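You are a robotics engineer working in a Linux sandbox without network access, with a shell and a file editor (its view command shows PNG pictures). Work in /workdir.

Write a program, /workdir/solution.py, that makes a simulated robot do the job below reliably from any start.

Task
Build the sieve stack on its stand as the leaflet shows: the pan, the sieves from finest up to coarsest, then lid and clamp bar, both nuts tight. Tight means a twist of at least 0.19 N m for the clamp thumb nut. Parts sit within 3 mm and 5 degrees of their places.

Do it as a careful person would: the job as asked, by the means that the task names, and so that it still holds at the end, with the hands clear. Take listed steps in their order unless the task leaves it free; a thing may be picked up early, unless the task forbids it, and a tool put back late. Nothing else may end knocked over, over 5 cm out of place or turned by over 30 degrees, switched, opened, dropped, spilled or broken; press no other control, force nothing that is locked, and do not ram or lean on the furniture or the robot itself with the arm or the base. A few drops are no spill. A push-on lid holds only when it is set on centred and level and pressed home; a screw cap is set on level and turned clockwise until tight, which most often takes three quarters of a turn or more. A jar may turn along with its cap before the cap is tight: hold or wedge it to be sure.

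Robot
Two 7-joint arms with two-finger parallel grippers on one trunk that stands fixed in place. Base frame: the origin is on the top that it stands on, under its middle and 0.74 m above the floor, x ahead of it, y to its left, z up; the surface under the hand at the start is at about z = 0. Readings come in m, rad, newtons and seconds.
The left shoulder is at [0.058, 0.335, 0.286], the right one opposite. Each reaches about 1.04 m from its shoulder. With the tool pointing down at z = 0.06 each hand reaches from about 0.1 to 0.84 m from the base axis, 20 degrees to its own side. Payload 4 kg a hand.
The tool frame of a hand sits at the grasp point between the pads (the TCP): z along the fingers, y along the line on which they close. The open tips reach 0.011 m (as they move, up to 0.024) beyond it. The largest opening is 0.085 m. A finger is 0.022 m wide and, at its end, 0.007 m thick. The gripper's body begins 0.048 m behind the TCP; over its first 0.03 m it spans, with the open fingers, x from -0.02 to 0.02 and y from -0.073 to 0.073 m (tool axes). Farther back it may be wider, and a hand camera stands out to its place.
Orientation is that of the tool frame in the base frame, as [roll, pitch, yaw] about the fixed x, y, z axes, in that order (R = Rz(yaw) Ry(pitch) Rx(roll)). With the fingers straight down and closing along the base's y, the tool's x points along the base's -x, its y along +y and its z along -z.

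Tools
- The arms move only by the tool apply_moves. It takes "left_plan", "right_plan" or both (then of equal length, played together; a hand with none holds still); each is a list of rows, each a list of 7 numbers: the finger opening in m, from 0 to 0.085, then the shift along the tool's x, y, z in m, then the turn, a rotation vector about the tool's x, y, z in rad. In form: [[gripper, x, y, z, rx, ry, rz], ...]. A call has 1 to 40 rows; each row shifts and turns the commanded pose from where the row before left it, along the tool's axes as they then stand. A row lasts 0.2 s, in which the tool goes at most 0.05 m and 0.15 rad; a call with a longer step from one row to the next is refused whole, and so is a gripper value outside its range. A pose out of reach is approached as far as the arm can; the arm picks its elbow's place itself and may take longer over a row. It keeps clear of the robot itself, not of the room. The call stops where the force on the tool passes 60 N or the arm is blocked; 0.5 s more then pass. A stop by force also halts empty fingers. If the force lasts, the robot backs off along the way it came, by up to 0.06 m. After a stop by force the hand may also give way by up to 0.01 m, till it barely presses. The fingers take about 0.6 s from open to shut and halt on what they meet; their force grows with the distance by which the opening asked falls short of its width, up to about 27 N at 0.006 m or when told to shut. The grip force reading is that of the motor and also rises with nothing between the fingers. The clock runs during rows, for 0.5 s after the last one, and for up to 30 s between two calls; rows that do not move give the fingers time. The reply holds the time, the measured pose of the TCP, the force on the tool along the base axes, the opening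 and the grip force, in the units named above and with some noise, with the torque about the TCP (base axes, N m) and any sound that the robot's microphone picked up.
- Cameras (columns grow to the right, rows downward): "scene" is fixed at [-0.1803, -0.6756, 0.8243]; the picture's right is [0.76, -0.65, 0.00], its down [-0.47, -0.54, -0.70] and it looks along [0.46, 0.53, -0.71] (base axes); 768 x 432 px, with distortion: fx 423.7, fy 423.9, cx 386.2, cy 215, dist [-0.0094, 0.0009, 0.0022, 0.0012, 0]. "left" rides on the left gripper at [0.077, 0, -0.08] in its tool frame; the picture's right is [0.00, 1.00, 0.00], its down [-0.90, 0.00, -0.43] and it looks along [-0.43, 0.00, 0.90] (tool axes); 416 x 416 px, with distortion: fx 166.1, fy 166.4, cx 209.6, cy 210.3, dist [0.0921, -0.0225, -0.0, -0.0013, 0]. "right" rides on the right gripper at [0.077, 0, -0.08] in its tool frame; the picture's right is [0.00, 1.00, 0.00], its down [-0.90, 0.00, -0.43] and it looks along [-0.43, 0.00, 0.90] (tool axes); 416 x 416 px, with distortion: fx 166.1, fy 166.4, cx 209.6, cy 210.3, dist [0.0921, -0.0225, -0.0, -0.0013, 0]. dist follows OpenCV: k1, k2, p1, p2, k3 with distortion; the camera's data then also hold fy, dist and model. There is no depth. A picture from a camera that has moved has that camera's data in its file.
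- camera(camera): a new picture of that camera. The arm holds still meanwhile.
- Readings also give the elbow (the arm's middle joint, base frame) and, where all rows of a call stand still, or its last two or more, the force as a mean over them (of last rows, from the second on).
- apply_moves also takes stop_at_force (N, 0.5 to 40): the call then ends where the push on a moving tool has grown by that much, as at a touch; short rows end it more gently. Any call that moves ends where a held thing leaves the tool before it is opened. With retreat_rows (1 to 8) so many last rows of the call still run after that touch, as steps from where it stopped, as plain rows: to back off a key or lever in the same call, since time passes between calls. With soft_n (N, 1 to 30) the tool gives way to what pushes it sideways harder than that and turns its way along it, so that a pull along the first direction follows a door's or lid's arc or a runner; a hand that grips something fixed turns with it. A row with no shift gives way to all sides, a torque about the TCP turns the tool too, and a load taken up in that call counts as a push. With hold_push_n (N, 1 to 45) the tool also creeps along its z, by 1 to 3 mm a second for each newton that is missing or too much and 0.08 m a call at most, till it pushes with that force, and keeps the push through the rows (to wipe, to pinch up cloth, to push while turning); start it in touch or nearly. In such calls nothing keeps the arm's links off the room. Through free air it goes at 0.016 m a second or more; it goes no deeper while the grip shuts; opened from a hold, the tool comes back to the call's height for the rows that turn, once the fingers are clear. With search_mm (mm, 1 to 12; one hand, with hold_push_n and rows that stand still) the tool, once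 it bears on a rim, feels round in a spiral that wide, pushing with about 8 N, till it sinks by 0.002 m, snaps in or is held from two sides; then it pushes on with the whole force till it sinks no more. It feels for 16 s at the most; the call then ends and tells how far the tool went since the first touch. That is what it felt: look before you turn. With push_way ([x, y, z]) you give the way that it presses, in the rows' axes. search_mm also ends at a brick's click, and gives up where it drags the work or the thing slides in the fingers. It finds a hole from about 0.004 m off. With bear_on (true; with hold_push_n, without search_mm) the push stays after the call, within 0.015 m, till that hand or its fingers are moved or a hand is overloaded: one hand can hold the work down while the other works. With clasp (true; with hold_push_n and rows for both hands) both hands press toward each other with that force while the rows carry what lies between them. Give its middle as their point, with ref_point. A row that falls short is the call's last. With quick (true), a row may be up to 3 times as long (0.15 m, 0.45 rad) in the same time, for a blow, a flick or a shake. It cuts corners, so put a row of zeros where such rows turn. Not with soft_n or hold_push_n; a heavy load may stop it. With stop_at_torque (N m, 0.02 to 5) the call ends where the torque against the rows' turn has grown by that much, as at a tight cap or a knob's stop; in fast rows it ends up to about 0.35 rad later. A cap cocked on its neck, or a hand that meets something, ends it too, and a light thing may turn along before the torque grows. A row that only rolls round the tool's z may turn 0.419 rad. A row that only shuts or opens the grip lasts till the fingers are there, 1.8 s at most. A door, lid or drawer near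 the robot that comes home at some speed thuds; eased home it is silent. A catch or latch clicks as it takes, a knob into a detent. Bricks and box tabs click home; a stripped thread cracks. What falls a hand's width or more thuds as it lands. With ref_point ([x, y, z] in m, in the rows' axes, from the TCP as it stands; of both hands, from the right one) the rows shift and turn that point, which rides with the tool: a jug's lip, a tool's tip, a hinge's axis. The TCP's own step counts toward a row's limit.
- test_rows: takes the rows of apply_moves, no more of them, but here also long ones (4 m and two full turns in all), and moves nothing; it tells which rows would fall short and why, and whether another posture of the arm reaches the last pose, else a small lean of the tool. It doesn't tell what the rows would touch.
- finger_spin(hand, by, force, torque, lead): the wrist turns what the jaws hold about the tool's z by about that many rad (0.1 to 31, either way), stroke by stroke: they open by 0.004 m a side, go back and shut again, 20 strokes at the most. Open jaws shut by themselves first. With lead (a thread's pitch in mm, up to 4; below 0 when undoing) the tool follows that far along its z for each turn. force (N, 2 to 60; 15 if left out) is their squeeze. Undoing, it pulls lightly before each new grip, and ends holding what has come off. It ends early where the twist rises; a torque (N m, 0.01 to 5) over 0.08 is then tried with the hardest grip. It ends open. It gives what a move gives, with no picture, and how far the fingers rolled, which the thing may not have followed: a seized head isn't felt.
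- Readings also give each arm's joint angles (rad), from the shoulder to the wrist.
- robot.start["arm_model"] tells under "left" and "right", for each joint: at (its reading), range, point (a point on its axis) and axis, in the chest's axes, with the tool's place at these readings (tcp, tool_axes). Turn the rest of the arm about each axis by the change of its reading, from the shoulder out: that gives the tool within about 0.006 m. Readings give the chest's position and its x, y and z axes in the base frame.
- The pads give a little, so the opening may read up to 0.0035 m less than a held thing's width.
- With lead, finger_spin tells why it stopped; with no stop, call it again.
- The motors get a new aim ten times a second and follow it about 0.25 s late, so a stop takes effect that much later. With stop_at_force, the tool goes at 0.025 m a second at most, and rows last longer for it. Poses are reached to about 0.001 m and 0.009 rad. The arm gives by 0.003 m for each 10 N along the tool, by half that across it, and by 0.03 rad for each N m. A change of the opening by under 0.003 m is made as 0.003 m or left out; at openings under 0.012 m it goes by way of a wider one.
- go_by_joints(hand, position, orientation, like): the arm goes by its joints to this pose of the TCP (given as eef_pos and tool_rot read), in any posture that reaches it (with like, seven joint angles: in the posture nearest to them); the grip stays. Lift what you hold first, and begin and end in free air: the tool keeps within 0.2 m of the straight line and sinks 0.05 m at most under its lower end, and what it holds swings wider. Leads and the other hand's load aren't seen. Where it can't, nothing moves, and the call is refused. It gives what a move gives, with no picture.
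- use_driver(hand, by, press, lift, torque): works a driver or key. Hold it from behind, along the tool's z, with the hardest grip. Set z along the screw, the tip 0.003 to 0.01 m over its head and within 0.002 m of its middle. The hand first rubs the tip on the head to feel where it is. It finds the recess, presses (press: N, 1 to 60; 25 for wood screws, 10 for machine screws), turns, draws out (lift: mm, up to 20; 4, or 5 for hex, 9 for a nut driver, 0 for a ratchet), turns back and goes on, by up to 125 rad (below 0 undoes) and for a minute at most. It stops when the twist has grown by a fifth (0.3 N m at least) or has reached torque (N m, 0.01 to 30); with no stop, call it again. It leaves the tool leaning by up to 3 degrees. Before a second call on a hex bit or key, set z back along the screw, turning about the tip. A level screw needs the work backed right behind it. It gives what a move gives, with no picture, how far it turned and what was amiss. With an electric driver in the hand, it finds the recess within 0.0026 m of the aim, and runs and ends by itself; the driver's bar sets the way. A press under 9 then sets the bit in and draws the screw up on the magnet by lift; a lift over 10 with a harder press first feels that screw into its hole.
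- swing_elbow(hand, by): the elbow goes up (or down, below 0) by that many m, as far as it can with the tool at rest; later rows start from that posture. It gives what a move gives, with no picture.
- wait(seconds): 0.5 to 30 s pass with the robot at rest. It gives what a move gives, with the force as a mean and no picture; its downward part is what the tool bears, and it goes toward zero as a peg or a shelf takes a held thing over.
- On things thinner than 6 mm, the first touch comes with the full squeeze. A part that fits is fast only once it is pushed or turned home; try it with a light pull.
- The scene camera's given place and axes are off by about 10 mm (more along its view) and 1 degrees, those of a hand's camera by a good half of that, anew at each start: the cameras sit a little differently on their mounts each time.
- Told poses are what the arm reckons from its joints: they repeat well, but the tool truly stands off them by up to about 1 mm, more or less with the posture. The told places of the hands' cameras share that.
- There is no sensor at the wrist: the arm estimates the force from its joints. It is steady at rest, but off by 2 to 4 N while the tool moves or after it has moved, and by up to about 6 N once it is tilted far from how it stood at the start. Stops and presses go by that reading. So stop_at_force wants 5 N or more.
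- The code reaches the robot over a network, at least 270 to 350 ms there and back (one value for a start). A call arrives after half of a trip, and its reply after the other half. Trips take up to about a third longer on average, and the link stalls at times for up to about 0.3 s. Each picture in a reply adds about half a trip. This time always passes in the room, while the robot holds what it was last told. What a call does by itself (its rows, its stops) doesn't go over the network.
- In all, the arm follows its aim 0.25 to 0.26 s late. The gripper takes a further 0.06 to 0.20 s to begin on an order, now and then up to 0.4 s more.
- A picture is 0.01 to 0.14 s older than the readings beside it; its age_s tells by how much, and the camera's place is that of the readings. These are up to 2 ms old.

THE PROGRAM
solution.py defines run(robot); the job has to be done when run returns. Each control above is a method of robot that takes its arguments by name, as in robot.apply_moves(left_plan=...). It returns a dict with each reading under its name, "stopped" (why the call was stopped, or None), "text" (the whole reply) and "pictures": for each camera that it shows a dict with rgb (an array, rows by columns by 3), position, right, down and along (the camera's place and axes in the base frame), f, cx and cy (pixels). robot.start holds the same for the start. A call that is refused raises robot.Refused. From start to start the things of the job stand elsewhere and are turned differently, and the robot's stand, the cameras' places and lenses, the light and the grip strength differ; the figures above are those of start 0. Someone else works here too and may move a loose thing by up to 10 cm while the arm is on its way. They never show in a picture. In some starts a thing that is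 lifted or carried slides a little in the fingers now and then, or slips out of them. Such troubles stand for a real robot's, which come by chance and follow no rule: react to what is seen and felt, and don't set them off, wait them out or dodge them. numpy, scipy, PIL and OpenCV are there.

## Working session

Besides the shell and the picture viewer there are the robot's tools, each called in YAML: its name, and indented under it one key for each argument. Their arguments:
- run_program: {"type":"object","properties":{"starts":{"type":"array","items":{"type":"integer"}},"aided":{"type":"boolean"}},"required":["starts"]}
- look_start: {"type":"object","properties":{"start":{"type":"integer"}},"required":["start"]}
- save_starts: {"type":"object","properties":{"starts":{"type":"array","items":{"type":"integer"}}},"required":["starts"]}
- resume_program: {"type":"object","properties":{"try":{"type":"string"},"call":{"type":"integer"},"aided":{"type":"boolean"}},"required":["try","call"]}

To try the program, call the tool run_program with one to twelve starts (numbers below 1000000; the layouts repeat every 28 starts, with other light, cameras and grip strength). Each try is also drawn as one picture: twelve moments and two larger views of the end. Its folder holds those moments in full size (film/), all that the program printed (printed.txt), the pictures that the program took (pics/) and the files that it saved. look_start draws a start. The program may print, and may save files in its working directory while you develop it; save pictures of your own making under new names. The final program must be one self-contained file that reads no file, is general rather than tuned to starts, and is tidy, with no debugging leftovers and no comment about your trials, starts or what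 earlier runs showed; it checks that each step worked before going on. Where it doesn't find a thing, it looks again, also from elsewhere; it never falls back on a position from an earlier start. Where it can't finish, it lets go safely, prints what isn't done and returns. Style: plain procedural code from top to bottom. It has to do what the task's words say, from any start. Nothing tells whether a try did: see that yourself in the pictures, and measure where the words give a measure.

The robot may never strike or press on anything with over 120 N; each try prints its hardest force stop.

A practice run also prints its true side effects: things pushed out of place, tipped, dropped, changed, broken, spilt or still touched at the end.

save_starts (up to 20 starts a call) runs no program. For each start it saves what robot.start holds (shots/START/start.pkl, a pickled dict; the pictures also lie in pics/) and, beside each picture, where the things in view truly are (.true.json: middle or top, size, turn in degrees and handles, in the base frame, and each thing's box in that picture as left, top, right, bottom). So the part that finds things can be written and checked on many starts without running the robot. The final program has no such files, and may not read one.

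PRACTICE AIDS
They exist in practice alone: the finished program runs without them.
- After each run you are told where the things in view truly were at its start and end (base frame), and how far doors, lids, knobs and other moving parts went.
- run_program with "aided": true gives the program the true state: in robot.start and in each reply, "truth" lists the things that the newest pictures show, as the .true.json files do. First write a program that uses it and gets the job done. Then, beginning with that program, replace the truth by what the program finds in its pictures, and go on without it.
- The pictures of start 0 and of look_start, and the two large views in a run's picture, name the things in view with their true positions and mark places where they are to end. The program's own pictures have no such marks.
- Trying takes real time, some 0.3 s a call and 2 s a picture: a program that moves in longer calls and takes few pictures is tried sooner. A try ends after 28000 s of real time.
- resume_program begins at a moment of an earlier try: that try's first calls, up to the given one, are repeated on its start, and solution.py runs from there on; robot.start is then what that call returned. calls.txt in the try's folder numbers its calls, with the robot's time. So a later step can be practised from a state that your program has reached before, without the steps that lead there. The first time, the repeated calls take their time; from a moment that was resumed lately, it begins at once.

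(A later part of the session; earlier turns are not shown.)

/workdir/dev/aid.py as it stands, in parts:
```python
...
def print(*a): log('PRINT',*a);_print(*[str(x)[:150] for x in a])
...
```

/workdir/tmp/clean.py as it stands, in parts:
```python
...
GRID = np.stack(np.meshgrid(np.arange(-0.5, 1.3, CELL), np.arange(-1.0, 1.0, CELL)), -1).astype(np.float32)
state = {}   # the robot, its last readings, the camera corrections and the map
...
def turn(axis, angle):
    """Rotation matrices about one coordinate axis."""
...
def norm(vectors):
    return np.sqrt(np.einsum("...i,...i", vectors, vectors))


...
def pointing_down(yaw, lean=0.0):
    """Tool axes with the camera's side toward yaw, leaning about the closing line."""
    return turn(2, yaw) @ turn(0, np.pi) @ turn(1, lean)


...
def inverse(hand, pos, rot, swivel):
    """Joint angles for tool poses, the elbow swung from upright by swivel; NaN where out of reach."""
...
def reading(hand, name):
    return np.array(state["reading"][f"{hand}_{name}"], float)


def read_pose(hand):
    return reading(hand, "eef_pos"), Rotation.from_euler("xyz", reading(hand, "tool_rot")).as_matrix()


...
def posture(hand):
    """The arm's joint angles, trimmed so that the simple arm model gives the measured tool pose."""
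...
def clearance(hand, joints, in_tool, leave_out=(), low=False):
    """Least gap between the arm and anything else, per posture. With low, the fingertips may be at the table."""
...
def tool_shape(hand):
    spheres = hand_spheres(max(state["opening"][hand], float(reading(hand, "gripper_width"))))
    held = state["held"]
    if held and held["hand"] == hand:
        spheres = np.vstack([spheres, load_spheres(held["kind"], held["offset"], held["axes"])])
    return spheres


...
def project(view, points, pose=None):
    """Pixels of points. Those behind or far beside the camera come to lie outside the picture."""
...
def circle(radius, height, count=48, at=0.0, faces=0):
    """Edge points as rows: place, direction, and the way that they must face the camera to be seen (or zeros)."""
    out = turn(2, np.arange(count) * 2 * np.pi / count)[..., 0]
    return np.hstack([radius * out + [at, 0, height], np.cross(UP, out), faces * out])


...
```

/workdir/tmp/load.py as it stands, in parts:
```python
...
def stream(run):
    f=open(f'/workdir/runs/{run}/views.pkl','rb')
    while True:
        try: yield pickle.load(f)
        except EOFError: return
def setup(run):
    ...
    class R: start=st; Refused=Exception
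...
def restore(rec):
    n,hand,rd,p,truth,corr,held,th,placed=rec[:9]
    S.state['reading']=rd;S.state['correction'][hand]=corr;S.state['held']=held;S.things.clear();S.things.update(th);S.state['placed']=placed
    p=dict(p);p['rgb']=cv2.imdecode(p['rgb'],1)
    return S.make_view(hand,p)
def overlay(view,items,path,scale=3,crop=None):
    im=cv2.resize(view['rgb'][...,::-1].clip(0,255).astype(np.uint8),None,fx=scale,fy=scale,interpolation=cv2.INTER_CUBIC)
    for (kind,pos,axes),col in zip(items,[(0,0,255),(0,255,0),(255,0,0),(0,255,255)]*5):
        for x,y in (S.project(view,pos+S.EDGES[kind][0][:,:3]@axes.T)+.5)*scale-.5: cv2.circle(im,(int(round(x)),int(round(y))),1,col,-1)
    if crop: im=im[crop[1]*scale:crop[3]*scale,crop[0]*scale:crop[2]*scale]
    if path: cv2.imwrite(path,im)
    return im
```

```bash
cd /workdir && grep -A14 "install DONE bar" runs/014_start19/log.txt | cut -c1-190; echo; grep -A50 "install DONE bar" runs/014_start1/log.txt | cut -c1-190;  grep -B6 -A3 "slipped" runs/014_start1/log.txt | cut -c1-190
```

```text
  850.3 #497 install DONE bar cpu 2.6
  860.2 #502    fit track nut d [-0.1  1.7  0. ] r [0. 0. 0.] m 0.91 seen 1.00 err [0.4 1.8 0. ] tilt 0
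  862.2 #504    fit track nut d [-0.2 -0.6  0. ] r [0. 0. 0.] m 0.88 seen 1.00 err [0.2 1.2 0. ] tilt 0
  867.7 #508    fit track nut d [-1.6 -0.2  0. ] r [0. 0. 0.] m 0.81 seen 0.72 err [-1.4  0.  -1. ] tilt 0
  867.7 #508    fit fit_in_hand nut d [-0.1 -0.   0.5] r [-0.     0.024  0.   ] m 0.81 seen 0.72 err [-1.9  0.1 -1.4] tilt 0
  869.7 #509 pick_up first nut right hold 0 lean -0.4 w 0.0265 off [ 0.0043 -0.      0.0305] q [ 1.08  0.55  0.    1.99 -0.47  0.85 -0.72] cpu 0.2
  874.1 #512    fit find_rod rod d [-0.1 -1.   0. ] r [0. 0. 0.] m 0.80 seen 1.00 err [1.5 0.5 0. ] tilt 0
  874.1 #512    fit fit_in_hand nut d [0. 0. 0.] r [0. 0. 0.] m 0.00 seen 0.12 err [-1.6  1.2 -0.2] tilt 1
  874.1 #512 install RAISED the first nut doesn't show where it should in the fingers
  874.1 #512 PRINT the first nut doesn't show where it should in the fingers; trying again
  883.9 #516    fit fit_in_hand nut d [-0.9 -0.   1.2] r [-0.002 -0.004  0.001] m 0.71 seen 0.73 err [ 0.7 -2.2 -1.6] tilt 1
  889.6 #518    touch
  889.6 #518 lower True at [ 0.3396  0.1601 -0.0005] - aim [-0.4  0.1  7.5] F [ 0.9 -1.7  2.7] cpu 0.0
  894.8 #523    fit track nut d [-0.9  1.5  0. ] r [0. 0. 0.] m 0.89 seen 1.00 err [-0.4  0.6  0. ] tilt 0
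  896.9 #525    fit track nut d [-0.1 -0.   0. ] r [0. 0. 0.] m 0.84 seen 1.00 err [-0.5  0.6  0. ] tilt 0

  934.2 #559 install DONE bar cpu 3.1
  942.3 #564    fit track nut d [0.  0.1 0. ] r [0. 0. 0.] m 0.88 seen 1.00 err [-1.4  0.7  0. ] tilt 0
  944.4 #566    fit track nut d [-0.4 -0.1  0. ] r [0. 0. 0.] m 0.83 seen 1.00 err [-1.8  0.5  0. ] tilt 0
  950.1 #570    fit track nut d [-0.9 -0.2  0. ] r [0. 0. 0.] m 0.84 seen 0.70 err [-1.7  0.4  0. ] tilt 0
  950.1 #570    fit fit_in_hand nut d [-1.2 -0.3  1.4] r [ 0.017 -0.012 -0.008] m 0.83 seen 0.71 err [-3.2  0.2 -0.8] tilt 0
  952.4 #571 pick_up first nut right hold 0 lean -0.4 w 0.026 off [ 0.0055 -0.0006  0.0299] q [ 0.37  0.37  0.    2.41 -0.06  0.76 -0.06] cpu 0.2
  964.2 #576    fit find_rod rod d [ 0.3 -0.6  0. ] r [0. 0. 0.] m 0.86 seen 1.00 err [ 0.2 -0.6  0. ] tilt 0
  964.2 #576    fit fit_in_hand nut d [0. 0. 0.] r [0. 0. 0.] m 0.00 seen 0.07 err [-2.   1.8 -1.6] tilt 0
  964.2 #576 install RAISED the first nut doesn't show where it should in the fingers
  964.2 #576 PRINT the first nut doesn't show where it should in the fingers; trying again
  982.3 #581    fit fit_in_hand nut d [ 1.8 -0.3  5.6] r [ 0.009  0.043 -0.004] m 0.79 seen 0.75 err [ 3.8  2.6 -2.5] tilt 1
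  982.3 #581 SLID first nut [ 1.8 -0.3  5.6] [ 0.009  0.043 -0.004]
  988.0 #583    touch
  988.0 #583 lower True at [ 0.2601  0.2799 -0.0012] - aim [ 0.1 -0.1  6.8] F [ 0.6 -1.   1.5] cpu 0.0
 1003.9 #590    fit track nut d [-3.4 -1.5  0. ] r [0. 0. 0.] m 0.89 seen 1.00 err [-0.3 -0.6  0. ] tilt 0
 1006.0 #592    fit track nut d [0.4 0.  0. ] r [0. 0. 0.] m 0.74 seen 1.00 err [ 0.1 -0.5  0. ] tilt 0
 1011.2 #596    fit track nut d [-1.2 -0.5  0. ] r [0. 0. 0.] m 0.64 seen 0.73 err [-1.1 -1.   0. ] tilt 0
 1011.2 #596    fit fit_in_hand nut d [ 0.5 -0.  -0.8] r [ 0.002 -0.007  0.001] m 0.65 seen 0.73 err [-1.  -0.9  0.9] tilt 0
 1013.3 #597 pick_up first nut right hold 0 lean 0.4 w 0.026 off [-0.0057 -0.0006  0.0292] q [ 1.36  0.77  0.    1.51  0.41  0.56 -0.89] cpu 0.2
 1018.3 #600    fit find_rod rod d [-1.1 -1.9  0. ] r [0. 0. 0.] m 0.41 seen 1.00 err [-1.2 -2.   0. ] tilt 0
 1018.3 #600 install RAISED a rod doesn't show where it should
 1018.3 #600 PRINT a rod doesn't show where it should; trying again
 1024.6 #603    fit fit_in_hand nut d [ 0.8  0.4 -1. ] r [ 0.002 -0.019  0.   ] m 0.77 seen 0.72 err [-0.2 -0.5  1.8] tilt 0
 1030.4 #605    touch
 1030.4 #605 lower True at [0.2204 0.1205 0.0001] - aim [0.4 0.5 8.1] F [0.9 0.1 1.9] cpu 0.0
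 1044.7 #612    fit track nut d [0.3 0.2 0. ] r [0. 0. 0.] m 0.82 seen 1.00 err [-0.3 -0.3  0. ] tilt 0
 1046.8 #614    fit track nut d [0.3 0.2 0. ] r [0. 0. 0.] m 0.79 seen 1.00 err [-0.  -0.1  0. ] tilt 0
 1052.5 #618    fit track nut d [-0.2 -0.7  0. ] r [0. 0. 0.] m 0.73 seen 0.70 err [-0.2 -0.8  0. ] tilt 0
 1052.5 #618    fit fit_in_hand nut d [-1.1  0.2  1.9] r [-0.017  0.06   0.007] m 0.68 seen 0.72 err [ 1.9 -1.3 -1.4] tilt 0
 1054.6 #619 pick_up first nut right hold 0 lean -0.4 w 0.026 off [ 0.0058 -0.0005  0.0303] q [ 1.49  0.69 -0.    1.69  0.51  0.91  1.04] cpu 0.2
 1066.7 #623    fit find_rod rod d [ 0.2 -0.8  0. ] r [0. 0. 0.] m 0.87 seen 1.00 err [ 0.2 -0.9  0. ] tilt 0
 1066.7 #623    fit fit_in_hand nut d [0. 0. 0.] r [0. 0. 0.] m 0.00 seen 0.08 err [-1.5  0.2 -1.2] tilt 0
 1066.7 #623 install RAISED the first nut doesn't show where it should in the fingers
 1066.7 #623 PRINT the first nut doesn't show where it should in the fingers; trying again
 1084.0 #628    fit fit_in_hand nut d [ 0.5 -0.1  4.3] r [ 0.009 -0.016 -0.004] m 0.83 seen 0.76 err [ 2.7  2.7 -1.9] tilt 1
 1084.0 #628 SLID first nut [ 0.5 -0.1  4.3] [ 0.009 -0.016 -0.004]
 1089.8 #630    touch
 1089.8 #630 lower True at [ 0.2602  0.2805 -0.0004] - aim [0.2 0.5 7.6] F [ 1.  -0.6  2.8] cpu 0.0
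 1106.5 #637    fit track nut d [-2.5 -0.8  0. ] r [0. 0. 0.] m 0.91 seen 1.00 err [-0.3 -0.2  0. ] tilt 0
 1108.6 #639    fit track nut d [-0.2 -0.   0. ] r [0. 0. 0.] m 0.77 seen 1.00 err [-0.5 -0.2  0. ] tilt 0
 1114.1 #643    fit track nut d [-0.9 -0.2  0. ] r [0. 0. 0.] m 0.62 seen 0.73 err [-0.4 -1.4  0. ] tilt 0
 1114.1 #643    fit fit_in_hand nut d [-1.6  0.   1.6] r [-0.001 -0.02   0.   ] m 0.61 seen 0.75 err [-0.9 -1.9 -2.1] tilt 0
 1116.2 #644 pick_up first nut right hold 0 lean 0.4 w 0.026 off [-0.0067 -0.0005  0.0306] q [ 1.36  0.77 -0.    1.51  0.41  0.56 -0.89] cpu 0.2
 1121.2 #647    fit find_rod rod d [-3.5 -7.1  0. ] r [0. 0. 0.] m 0.64 seen 1.00 err [-3.6 -7.2  0. ] tilt 0
 1121.2 #647    fit fit_in_hand nut d [ 3.  -0.1 -3.6] r [ 0.017 -0.009  0.007] m 0.73 seen 0.72 err [-0.4 -1.3  2.4] tilt 0
 1124.7 #650    fit fit_in_hand nut d [ 1.6  0.1 -1.8] r [-0.003 -0.005 -0.001] m 0.73 seen 0.73 err [-0.5 -0.9  0.3] tilt 1
 1126.5 #652    fit fit_in_hand nut d [ 1.7 -0.  -2. ] r [-0.   -0.01  0.  ] m 0.77 seen 0.73 err [-0.7 -1.4 -0.1] tilt 0
 1128.2 #654    fit fit_in_hand nut d [ 1.5 -0.  -1.6] r [-0.003 -0.002 -0.001] m 0.78 seen 0.73 err [-0.7 -1.3 -0.7] tilt 0
 1130.0 #656    fit fit_in_hand nut d [ 1.6  0.1 -1.9] r [-0.002 -0.011 -0.001] m 0.75 seen 0.73 err [-1.3 -1.   0. ] tilt 1
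 1130.0 #656 line_up [-0.31  0.13 -0.18] [-0.0055 -0.0021  0.0059] F [ 1.3 -0.7  1.4] cpu 0.3
 1132.7 #657    touch
  708.7 #409    fit track lid d [0.7 0.7 0. ] r [0. 0. 0.] m 0.95 seen 0.91 err [0.3 0.5 0. ] tilt 0
  710.8 #411    fit track lid d [ 0.1 -0.2  0. ] r [0. 0. 0.] m 0.95 seen 0.79 err [0.4 0.4 0. ] tilt 0
  716.1 #415    fit track lid d [-0.7  0.1  0. ] r [0. 0. 0.] m 0.97 seen 0.68 err [-0.4  0.5  0. ] tilt 0
  716.1 #415    fit fit_in_hand lid d [-0.1  0.   0.3] r [ 0.001 -0.001  0.   ] m 0.96 seen 0.69 err [-0.3  0.4 -0.3] tilt 0
  718.5 #416 pick_up lid right hold 0 lean 0.0 w 0.0215 off [-0.0005 -0.0004  0.0369] q [ 2.28  0.39  0.    2.16  0.    0.6  -0.71] cpu 2.4
  722.3 #417     go_by_joints STOP stopped (right hand): the held thing left the tool; the commanded pose is now the measured one []
  722.3 #417 install RAISED the lid slipped out of the fingers
  722.3 #417 PRINT the lid slipped out of the fingers; trying again
  745.2 #428 find_again lid [-0.1133 -0.1814  0.    ] cpu 1.4
  757.4 #431    fit find_rod rod d [ 0. -0.  0.] r [0. 0. 0.] m 0.85 seen 1.00 err [-0.1 -0.4  0. ] tilt 0
  762.0 #434    fit find_rod rod d [0.5 0.2 0. ] r [0. 0. 0.] m 0.86 seen 1.00 err [-0.8 -0.1  0. ] tilt 0
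```

```bash
cd /workdir/tmp && cat > a7.py <<'E'
from load import *
ims=[]
for run,calls in (('014_start7',(390,392,522)),('014_start1',(431,434,576,600,647)),('014_start19',(512,)),('013_start19',(356,358,393))):
    setup(run)
    for rec in stream(run):
        if rec[0] in calls:
            v=restore(rec);T=[t for t in rec[4] if t['name']=='sieve stand'][0]
            u=S.turn(2,np.radians(T['yaw']))[:,0]*.088;c=np.array(T['centre'])*[1,1,0]
            rod=min(c+u,c-u,key=lambda p:S.norm((p-v['place'])[:2]))
            x,y=S.project(v,(rod+[0,0,.234])[None])[0].round().astype(int)
            im=overlay(v,[],None,7,(x-25,y-25,x+25,y+25));ims.append(im);print(run,rec[0],(v['place']-rod).round(3))
cv2.imwrite('o.png',np.vstack([np.hstack(ims[i:i+4]) for i in (0,4,8)]))
E
python a7.py
```

```text
014_start7 390 [0.018 0.002 0.348]
014_start7 392 [0.019 0.001 0.348]
014_start7 522 [0.02  0.001 0.348]
014_start1 431 [ 0.019 -0.     0.347]
014_start1 434 [ 0.017 -0.001  0.348]
014_start1 576 [ 0.031 -0.02   0.329]
014_start1 600 [-0.037 -0.061  0.388]
014_start1 647 [-0.036 -0.061  0.388]
014_start19 512 [ 0.034 -0.017  0.328]
013_start19 356 [ 0.001 -0.001  0.365]
013_start19 358 [0.    0.018 0.365]
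013_start19 393 [ 0.    -0.003  0.365]
```

View /workdir/tmp/o.png

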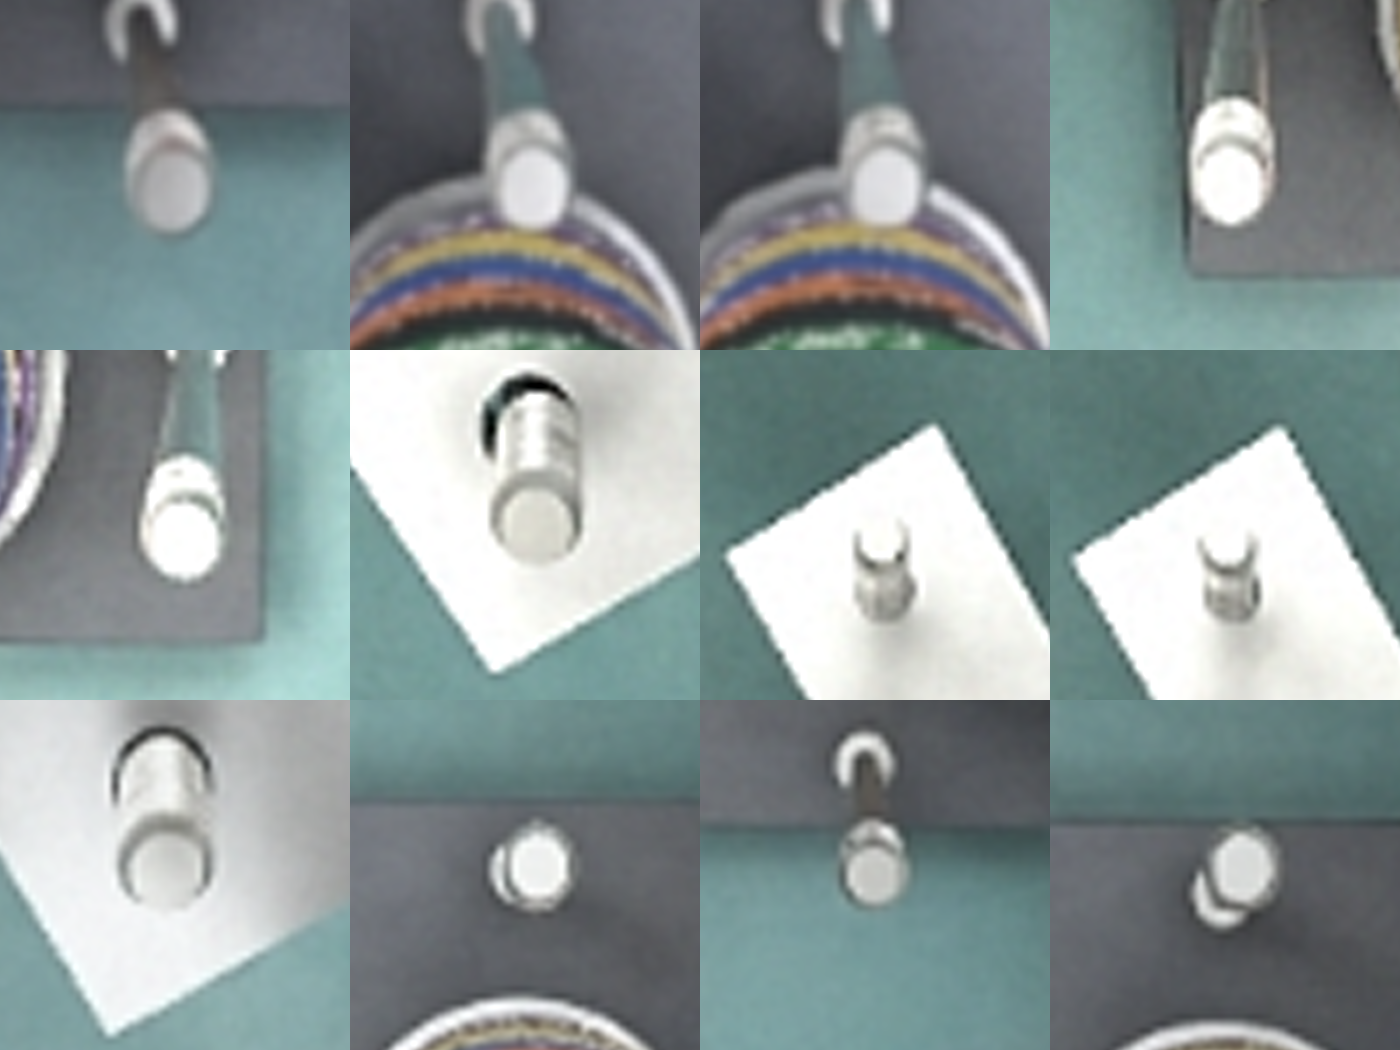

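```bash
cd /workdir && cat runs/014_*/log.txt | grep "pick_up.*off" | awk '{ $1="";$2="";$3=""; print}' | sed 's/ q \[.*//' | grep -v "nut\|bar\|lid" | grep -v "lean 0.0" | cut -c1-100; cat runs/014_*/log.txt | grep SLID | cut -c1-90 | awk '{$1="";$2="";print}' | head -50 | paste - - ; grep "find_top\|rests_at" runs/014_start2/log.txt | awk '{c=$2; if(c!=p)print; p=c}' | head -13 | cut -c1-150
```

```text
   orange right hold 1 lean -0.4 w 0.0044 off [ 0.01 -0.0506 0.0369]
   green right hold 1 lean -0.4 w 0.0048 off [ 0.0083 -0.0548 0.0376]
   pan right hold 1 lean 0.6 w 0.0047 off [-0.0144 -0.0511 0.0356]
   yellow right hold 1 lean 0.2 w 0.0053 off [-0.0045 -0.0519 0.0384]
   blue right hold 0 lean 0.2 w 0.0053 off [-0.004 0.0513 0.0373]
   blue right hold 1 lean 0.8 w 0.0053 off [-0.0199 -0.0533 0.0314]
   black right hold 1 lean 0.2 w 0.0053 off [-0.004 -0.0529 0.0375]
   green right hold 0 lean -0.4 w 0.0053 off [0.0086 0.0511 0.0373]
   orange right hold 0 lean -0.4 w 0.0051 off [0.0084 0.0531 0.0381]
   black right hold 0 lean 0.4 w 0.0048 off [-0.011 0.0536 0.0375]
   green right hold 0 lean -0.2 w 0.0045 off [0.002 0.0547 0.038 ]
   pan right hold 1 lean 0.2 w 0.0039 off [-0.0054 -0.0539 0.0373]
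   blue right hold 1 lean -0.4 w 0.0052 off [ 0.0085 -0.0517 0.0383]
  SLID blue [0.1 0.1 0.7] [-0.005 0.004 0. ]	  SLID orange [-1. -0.9 1.5] [-0.006 -0.015 0.003]
  SLID black [0.6 0. 0.3] [ 0.001 0.015 -0.001]	  SLID black [-0.3 -0.1 -0.6] [ 0.005 -0.01 -0. ]
  SLID green [-0.6 -0.5 -0.1] [ 0.006 -0.008 -0.003]	  SLID green [-0.7 0.6 -0.5] [-0.004 -0.016 0.002]
  SLID pan [-0.2 -0.2 0.7] [ 0.01 -0.023 0.007]	  SLID pan [-0.1 -1.1 1.1] [-0.018 -0.026 -0.013]
  SLID pan [ 1.6 -0.6 -4. ] [ 0.027 -0.007 0.02 ]	  SLID pan [-0.3 -0.4 -0.8] [ 0.017 -0.029 0.013]
  SLID pan [-0.5 -0.9 -0.6] [ 0.005 -0.08 0.004]	  SLID pan [ 0.2 -0. -4. ] [ 0.019 -0.036 0.018]
  SLID purple [-0.7 -0.2 1. ] [ 0.007 -0.004 -0. ]	  SLID purple [0.6 0.4 0. ] [-0.014 -0.002 -0. ]
  SLID blue [ 0.5 -0.2 2.2] [-0.004 0.02 -0.001]	  SLID blue [ 0.1 0.1 -0.9] [-0.011 0.003 -0.002]
  SLID blue [ 0.6 -0.1 -1.2] [-0.003 0. -0.001]	  SLID orange [-0.5 -0.2 1.4] [-0.007 -0.005 0. ]
  SLID orange [-0.2 0.1 3. ] [ 0.006 -0.008 0. ]	  SLID white [-0.8 1. 1.9] [-0.002 -0.009 0. ]
  SLID red [-0.8 -1.1 1.5] [ 0.013 -0.005 0. ]	  SLID red [ 0. -0.1 -0.3] [-0.021 -0.002 -0. ]
  SLID red [0.3 0.2 0.3] [0.021 0.009 0. ]	  SLID red [-0.3 -0.3 -0.1] [-0.017 -0.007 -0. ]
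  SLID first nut [ 1.8 -0.3 5.6] [ 0.009 0.043 -0.004]	  SLID first nut [ 0.5 -0.1 4.3] [ 0.009 -0.016 -0.004]
  SLID first nut [-0. -0.6 2.2] [ 0.011 -0.023 -0.005]	  SLID first nut [-0.9 -0.6 1.4] [ 0.01 -0.086 -0.005]
  SLID first nut [ 0.8 0.4 -3.4] [ 0.002 -0.033 0.001]	  SLID orange [ 0.1 -0. 0.8] [-0.005 0.006 -0. ]
  SLID green [0. 0.5 1.3] [-0.005 0.002 -0. ]	  SLID green [-0.3 0.4 -0.3] [ 0.001 -0.013 -0. ]
  SLID lid [1.4 0.2 0.5] [ 0.036 -0.059 0. ]	  SLID lid [-1.6 -0.3 0. ] [-0.022 0.046 -0.002]
  SLID lid [ 0.8 0.6 -0.3] [ 0.033 -0.004 0. ]	  SLID lid [-0.4 -0.3 -0.8] [-0.005 0.012 0. ]
  SLID lid [-0.6 -0.6 0.4] [-0.018 -0.004 0. ]	  SLID green [-0.1 0.4 -1.1] [-0.007 0.006 0.003]
  SLID green [-0.9 0.1 0.8] [-0.007 -0.013 0.003]	  SLID red [-0.3 0.3 0.5] [ 0.003 -0.001 0. ]
  SLID pan [-0.1 -0.4 1.7] [ 0.007 0.002 -0. ]	  SLID pan [-0.1 -0. -1.4] [-0.001 -0.008 0. ]
  SLID orange [-0.8 0.5 -0. ] [-0.004 -0.008 0.002]	  SLID black [0.2 0.6 0.2] [-0.006 -0.039 -0.001]
  SLID black [ 0.1 -0.1 -0.6] [0.008 0.032 0.004]	  SLID black [0. 0.5 0.5] [ 0.005 -0.039 0.003]
  SLID black [ 0.1 -0.6 -0.6] [-0.006 0.036 -0.002]	  SLID black [ 0.2 -0. 0.4] [-0.007 -0.036 -0.003]
  SLID black [-0. -0.1 -0.5] [-0.004 0.02 -0.002]	  SLID black [-0.1 0.5 0.7] [-0.006 -0.031 -0.002]
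  264.3 #101    fit find_top stand d [-1.7 -1.6  0. ] r [0.    0.    0.016] m 0.72 seen 1.00 err [-1.2 -0.2  0. ] tilt 0
  292.2 #117    fit rests_at ring d [ 0.8 -0.   0.4] r [-0.011  0.004 -0.004] m 0.88 seen 0.74 err [-0.3 -0.1 -0.1] tilt 0
  320.5 #134    fit find_top ring d [ 1.1 -0.7  0. ] r [0. 0. 0.] m 0.84 seen 1.00 err [-0.1 -0.9 -0.5] tilt 0
  349.5 #154    fit rests_at ring d [ 0.3 -0.1  0.2] r [-0.    -0.007 -0.002] m 0.83 seen 0.72 err [ 0.  -0.3 -0.3] tilt 0
  375.2 #170    fit find_top ring d [0.2 0.2 0. ] r [0. 0. 0.] m 0.93 seen 1.00 err [ 0.  -0.  -0.5] tilt 0
  400.6 #186    fit rests_at ring d [-0.5  0.8  0.6] r [-0.001 -0.002 -0.002] m 0.95 seen 0.72 err [-0.7 -0.4  0.1] tilt 0
  428.9 #203    fit find_top ring d [-0.7  0.5  0. ] r [0. 0. 0.] m 0.91 seen 1.00 err [-0.9 -0.7 -0.5] tilt 0
  456.4 #223    fit rests_at ring d [ 0.2 -0.5  0.5] r [-0.001  0.003 -0.   ] m 0.88 seen 0.72 err [ 0.   0.3 -0. ] tilt 0
  487.5 #240    fit find_top ring d [ 0.4 -0.6  0. ] r [0. 0. 0.] m 0.93 seen 1.00 err [ 0.2  0.1 -0.5] tilt 0
  514.5 #260    fit rests_at ring d [-2.2  0.4  0.3] r [ 0.001 -0.001  0.001] m 0.89 seen 0.75 err [-0.4  0.1 -0.2] tilt 0
  545.6 #278    fit find_top ring d [-2.6  0.3  0. ] r [0. 0. 0.] m 0.92 seen 1.00 err [-0.8  0.  -0.5] tilt 0
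  570.8 #296    fit rests_at ring d [-2.7  0.8  0.1] r [-0.007  0.008 -0.003] m 0.80 seen 0.73 err [-0.8 -0.4 -0.4] tilt 0
  598.7 #313    fit find_top ring d [-3.8  0.2  0. ] r [0. 0. 0.] m 0.75 seen 1.00 err [-2.  -1.  -0.5] tilt 0
```

```bash
cd /workdir/tmp && cat > a8.py <<'E'
from load import *
import time
run='014_start7';setup(run)
for rec in stream(run):
    if rec[0]==439: v=restore(rec);break
h='right';S.state['opening'][h]=0
q=np.array([2.42,0.37,0.,2.21,0.36,0.6,1.21]);shape=S.tool_shape(h)
print(S.posture(h),S.clearance(h,q[None],shape),S.reading('left','joint angles'))
im=np.dstack([S.state['bare']*120+(S.state['to_table']<0)*60,0*S.state['bare'],(S.state['to_tall']<0)*255]).astype(np.uint8)
rng=np.random.default_rng(0);N=400000
pos=np.c_[rng.uniform(-.3,.5,N),rng.uniform(-.6,.3,N),rng.uniform(.1,.6,N)]
j=S.inverse(h,pos,S.pointing_down(rng.uniform(-np.pi,np.pi,N),rng.uniform(-.3,.3,N)),rng.normal(0,.3,N));ok=~np.isnan(j).any(1);j,pos=j[ok][:40000],pos[ok][:40000]
c=np.concatenate([S.clearance(h,j[i:i+1000],shape) for i in range(0,len(j),1000)])
out=[]
for z0,z1 in((.1,.2),(.2,.35),(.35,.6)):
    I=im.copy()
    for p in pos[(c>.015)&(pos[:,2]>z0)&(pos[:,2]<z1)]: cv2.circle(I,tuple(((p[:2]-S.GRID[0,0])/S.CELL).astype(int).tolist()),1,(255,255,255),-1)
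    out.append(I[::-1][200:700,50:450])
cv2.imwrite('o.png',np.hstack(out))
E
python a8.py
```

```text
[ 2.3981  0.3461 -0.0682  2.2608  0.44    0.5478  1.3477] [-0.0121] [ 0.033 -0.122  0.028  0.953  0.007  1.449 -0.002]
```

View /workdir/tmp/o.png

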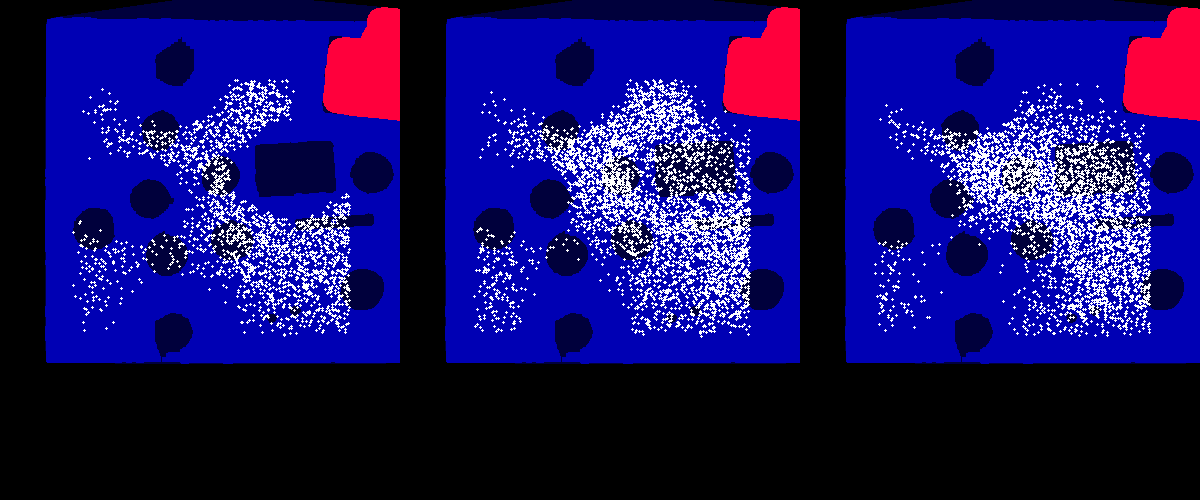

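```bash
cd /workdir/tmp && cat > a9.py <<'E'
from load import *
import glob,sys
for d in sorted(sum([glob.glob('../runs/'+p) for p in sys.argv[1:]],[])):
    run=d.split('/')[-1];prev=None;n=0;picks=0
    for rec in stream(run):
        call,hand,rd,p,truth,corr,held,th,placed=rec[:9]
        if not held or held['hand']!=hand or not truth: prev=None;continue
        S.state['reading']=rd;pos,R=S.read_pose(hand)
        key={'ring':('sieve','pan')}.get(held['kind'],(held['kind'],));h={'ring':.0135,'lid':.016,'nut':.008,'bar':.006}[held['kind']]
        c=pos+R@(held['offset']+held['axes'][:,2]*h)
        T=[t for t in truth if t['name'].split()[-1] in key]
        if not T: continue
        t=min(T,key=lambda t:S.norm(np.array(t['centre'])-c));o=(np.array(t['centre'])-pos)@R*1000
        if prev is None or call-prev[0]>25:
            first=(held['offset']+held['axes'][:,2]*h)*1000;picks+=1
            nominal=None
        else: first=prev[1]
        if S.norm(o-first)>1.9: print(run,call,held['name'],'lean',held['lean'],'true-first',(o-first).round(1),'tilt',t['tilt'],'w',rd[hand+'_gripper_width'],held['width']);first=o
        prev=(call,first)
    print(run,picks,'holds')
E
python a9.py '014_*' '013_*' 2>&1 | cut -c1-150 | tail -70
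```

```text
013_start0 189 yellow lean 0.0 true-first [ 2.1  0.9 -0.7] tilt 5 w 0.0041 0.0041
013_start0 305 green lean -0.4 true-first [ 1.9  3.4 -2. ] tilt 2 w 0.0048 0.0048
013_start0 10 holds
013_start1 179 pan lean -0.4 true-first [-0.5 -0.8 -1.7] tilt 1 w 0.0055 0.0055
013_start1 229 yellow lean 0.0 true-first [-1.5 -0.1  6.8] tilt 1 w 0.0035 0.0047
013_start1 314 black lean -0.4 true-first [-0.6  1.2 -2. ] tilt 1 w 0.0053 0.0053
013_start1 14 holds
013_start19 104 pan lean 0.0 true-first [-1.3 -0.6  1.3] tilt 0 w 0.0044 0.0044
013_start19 180 blue lean 0.0 true-first [-0.9  1.8  0.5] tilt 0 w 0.0053 0.0053
013_start19 234 black lean 0.2 true-first [-0.8  1.7 -0.4] tilt 0 w 0.0053 0.0053
013_start19 262 green lean -0.4 true-first [-1.9 -0.9  0.1] tilt 0 w 0.0053 0.0053
013_start19 294 white lean 0.0 true-first [-1.5  2.1  0.3] tilt 0 w 0.0044 0.0044
013_start19 317 red lean 0.0 true-first [-1.8  1.2  1.4] tilt 0 w 0.0053 0.0053
013_start19 347 lid lean 0.4 true-first [-1.8  0.9 -0.9] tilt 0 w 0.0216 0.0216
013_start19 375 bar lean 0.0 true-first [-2.3  0.   1.6] tilt 0 w 0.0359 0.0359
013_start19 424 bar lean 0.0 true-first [-2.6  0.7 -0. ] tilt 0 w 0.0359 0.0359
013_start19 451 bar lean 0.0 true-first [-2.2 -0.3 -0.6] tilt 0 w 0.0359 0.0359
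013_start19 494 bar lean 0.0 true-first [-2.1 -0.4  0.1] tilt 1 w 0.0359 0.0359
013_start19 527 bar lean 0.0 true-first [-2.1  0.5  0.2] tilt 0 w 0.0359 0.0359
013_start19 566 bar lean 0.0 true-first [-1.9  0.   0.1] tilt 0 w 0.0359 0.0359
013_start19 616 bar lean 0.0 true-first [-1.8  1.1  0.5] tilt 0 w 0.0359 0.0359
013_start19 643 bar lean 0.0 true-first [-1.8  0.8  0.1] tilt 0 w 0.0359 0.0359
013_start19 18 holds
014_start0 303 green lean -0.4 true-first [ 1.1  3.8 -2.3] tilt 2 w 0.0048 0.0048
014_start0 7 holds
014_start1 87 pan lean 0.6 true-first [ 1.  -0.1  2. ] tilt 2 w 0.0047 0.0047
014_start1 93 pan lean 0.6 true-first [ 1.4 -0.4 -4.1] tilt 4 w 0.0047 0.0047
014_start1 97 pan lean 0.6 true-first [-0.7 -0.7 -2. ] tilt 2 w 0.0053 0.0047
014_start1 99 pan lean 0.6 true-first [ 0.7  0.8 -3. ] tilt 4 w 0.0053 0.0047
014_start1 151 yellow lean 0.2 true-first [ 1.6  1.1 -0.2] tilt 0 w 0.0053 0.0053
014_start1 190 blue lean 0.2 true-first [0.3 0.3 2.2] tilt 1 w 0.0047 0.0053
014_start1 202 blue lean 0.2 true-first [ 1.5 -0.6 -2. ] tilt 0 w 0.0047 0.0053
014_start1 236 orange lean 0.0 true-first [0.1 0.2 3.2] tilt 0 w 0.0032 0.004
014_start1 581 first nut lean -0.4 true-first [3.2 1.4 3.3] tilt 1 w 0.026 0.026
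014_start1 600 first nut lean 0.4 true-first [ 1.8 -0.1  1. ] tilt 0 w 0.026 0.026
014_start1 628 first nut lean -0.4 true-first [1.9 0.8 3.2] tilt 1 w 0.026 0.026
014_start1 647 first nut lean 0.4 true-first [ 1.7 -0.5  0.7] tilt 0 w 0.026 0.026
014_start1 798 first nut lean -0.4 true-first [1.3 1.3 0.8] tilt 2 w 0.026 0.026
014_start1 21 holds
014_start14 177 yellow lean 0.0 true-first [-1.9 -1.   0.6] tilt 0 w 0.0046 0.0046
014_start14 209 blue lean 0.8 true-first [ 0.2  2.4 -1.7] tilt 2 w 0.0053 0.0053
014_start14 235 blue lean 0.0 true-first [-1.4 -1.3  0.6] tilt 1 w 0.0053 0.0053
014_start14 271 orange lean 0.0 true-first [-2.  -1.   0.4] tilt 1 w 0.0038 0.0038
014_start14 16 holds
014_start19 100 pan lean 0.0 true-first [-1.3 -1.7  0.7] tilt 0 w 0.0044 0.0044
014_start19 181 yellow lean 0.0 true-first [-1.9 -0.1  1.2] tilt 0 w 0.004 0.004
014_start19 243 orange lean 0.0 true-first [-1.4 -1.   1.9] tilt 1 w 0.0048 0.0048
014_start19 20 holds
014_start2 101 pan lean 0.0 true-first [-0.2  1.7  0.8] tilt 0 w 0.0048 0.0048
014_start2 111 pan lean 0.0 true-first [ 0.8 -1.3 -1.6] tilt 0 w 0.0048 0.0048
014_start2 170 yellow lean 0.0 true-first [-1.   1.   1.2] tilt 0 w 0.0048 0.0048
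014_start2 180 yellow lean 0.0 true-first [ 0.9 -1.5 -0.9] tilt 0 w 0.0048 0.0048
014_start2 250 orange lean -0.4 true-first [-0.  -1.4 -1.6] tilt 1 w 0.0051 0.0051
014_start2 278 black lean 0.4 true-first [ 2.  -1.4 -0.4] tilt 2 w 0.0048 0.0048
014_start2 313 green lean -0.2 true-first [ 2.6 -3.2 -1.4] tilt 2 w 0.0045 0.0045
014_start2 625 first nut lean -0.4 true-first [ 1.4 -0.4 -1.6] tilt 1 w 0.0262 0.0262
014_start2 657 second nut lean -0.4 true-first [ 1.8 -0.7 -1.1] tilt 1 w 0.0259 0.0259
014_start2 19 holds
014_start7 106 pan lean 0.2 true-first [ 1.7  3.  -2.5] tilt 1 w 0.0039 0.0039
014_start7 10 holds
```

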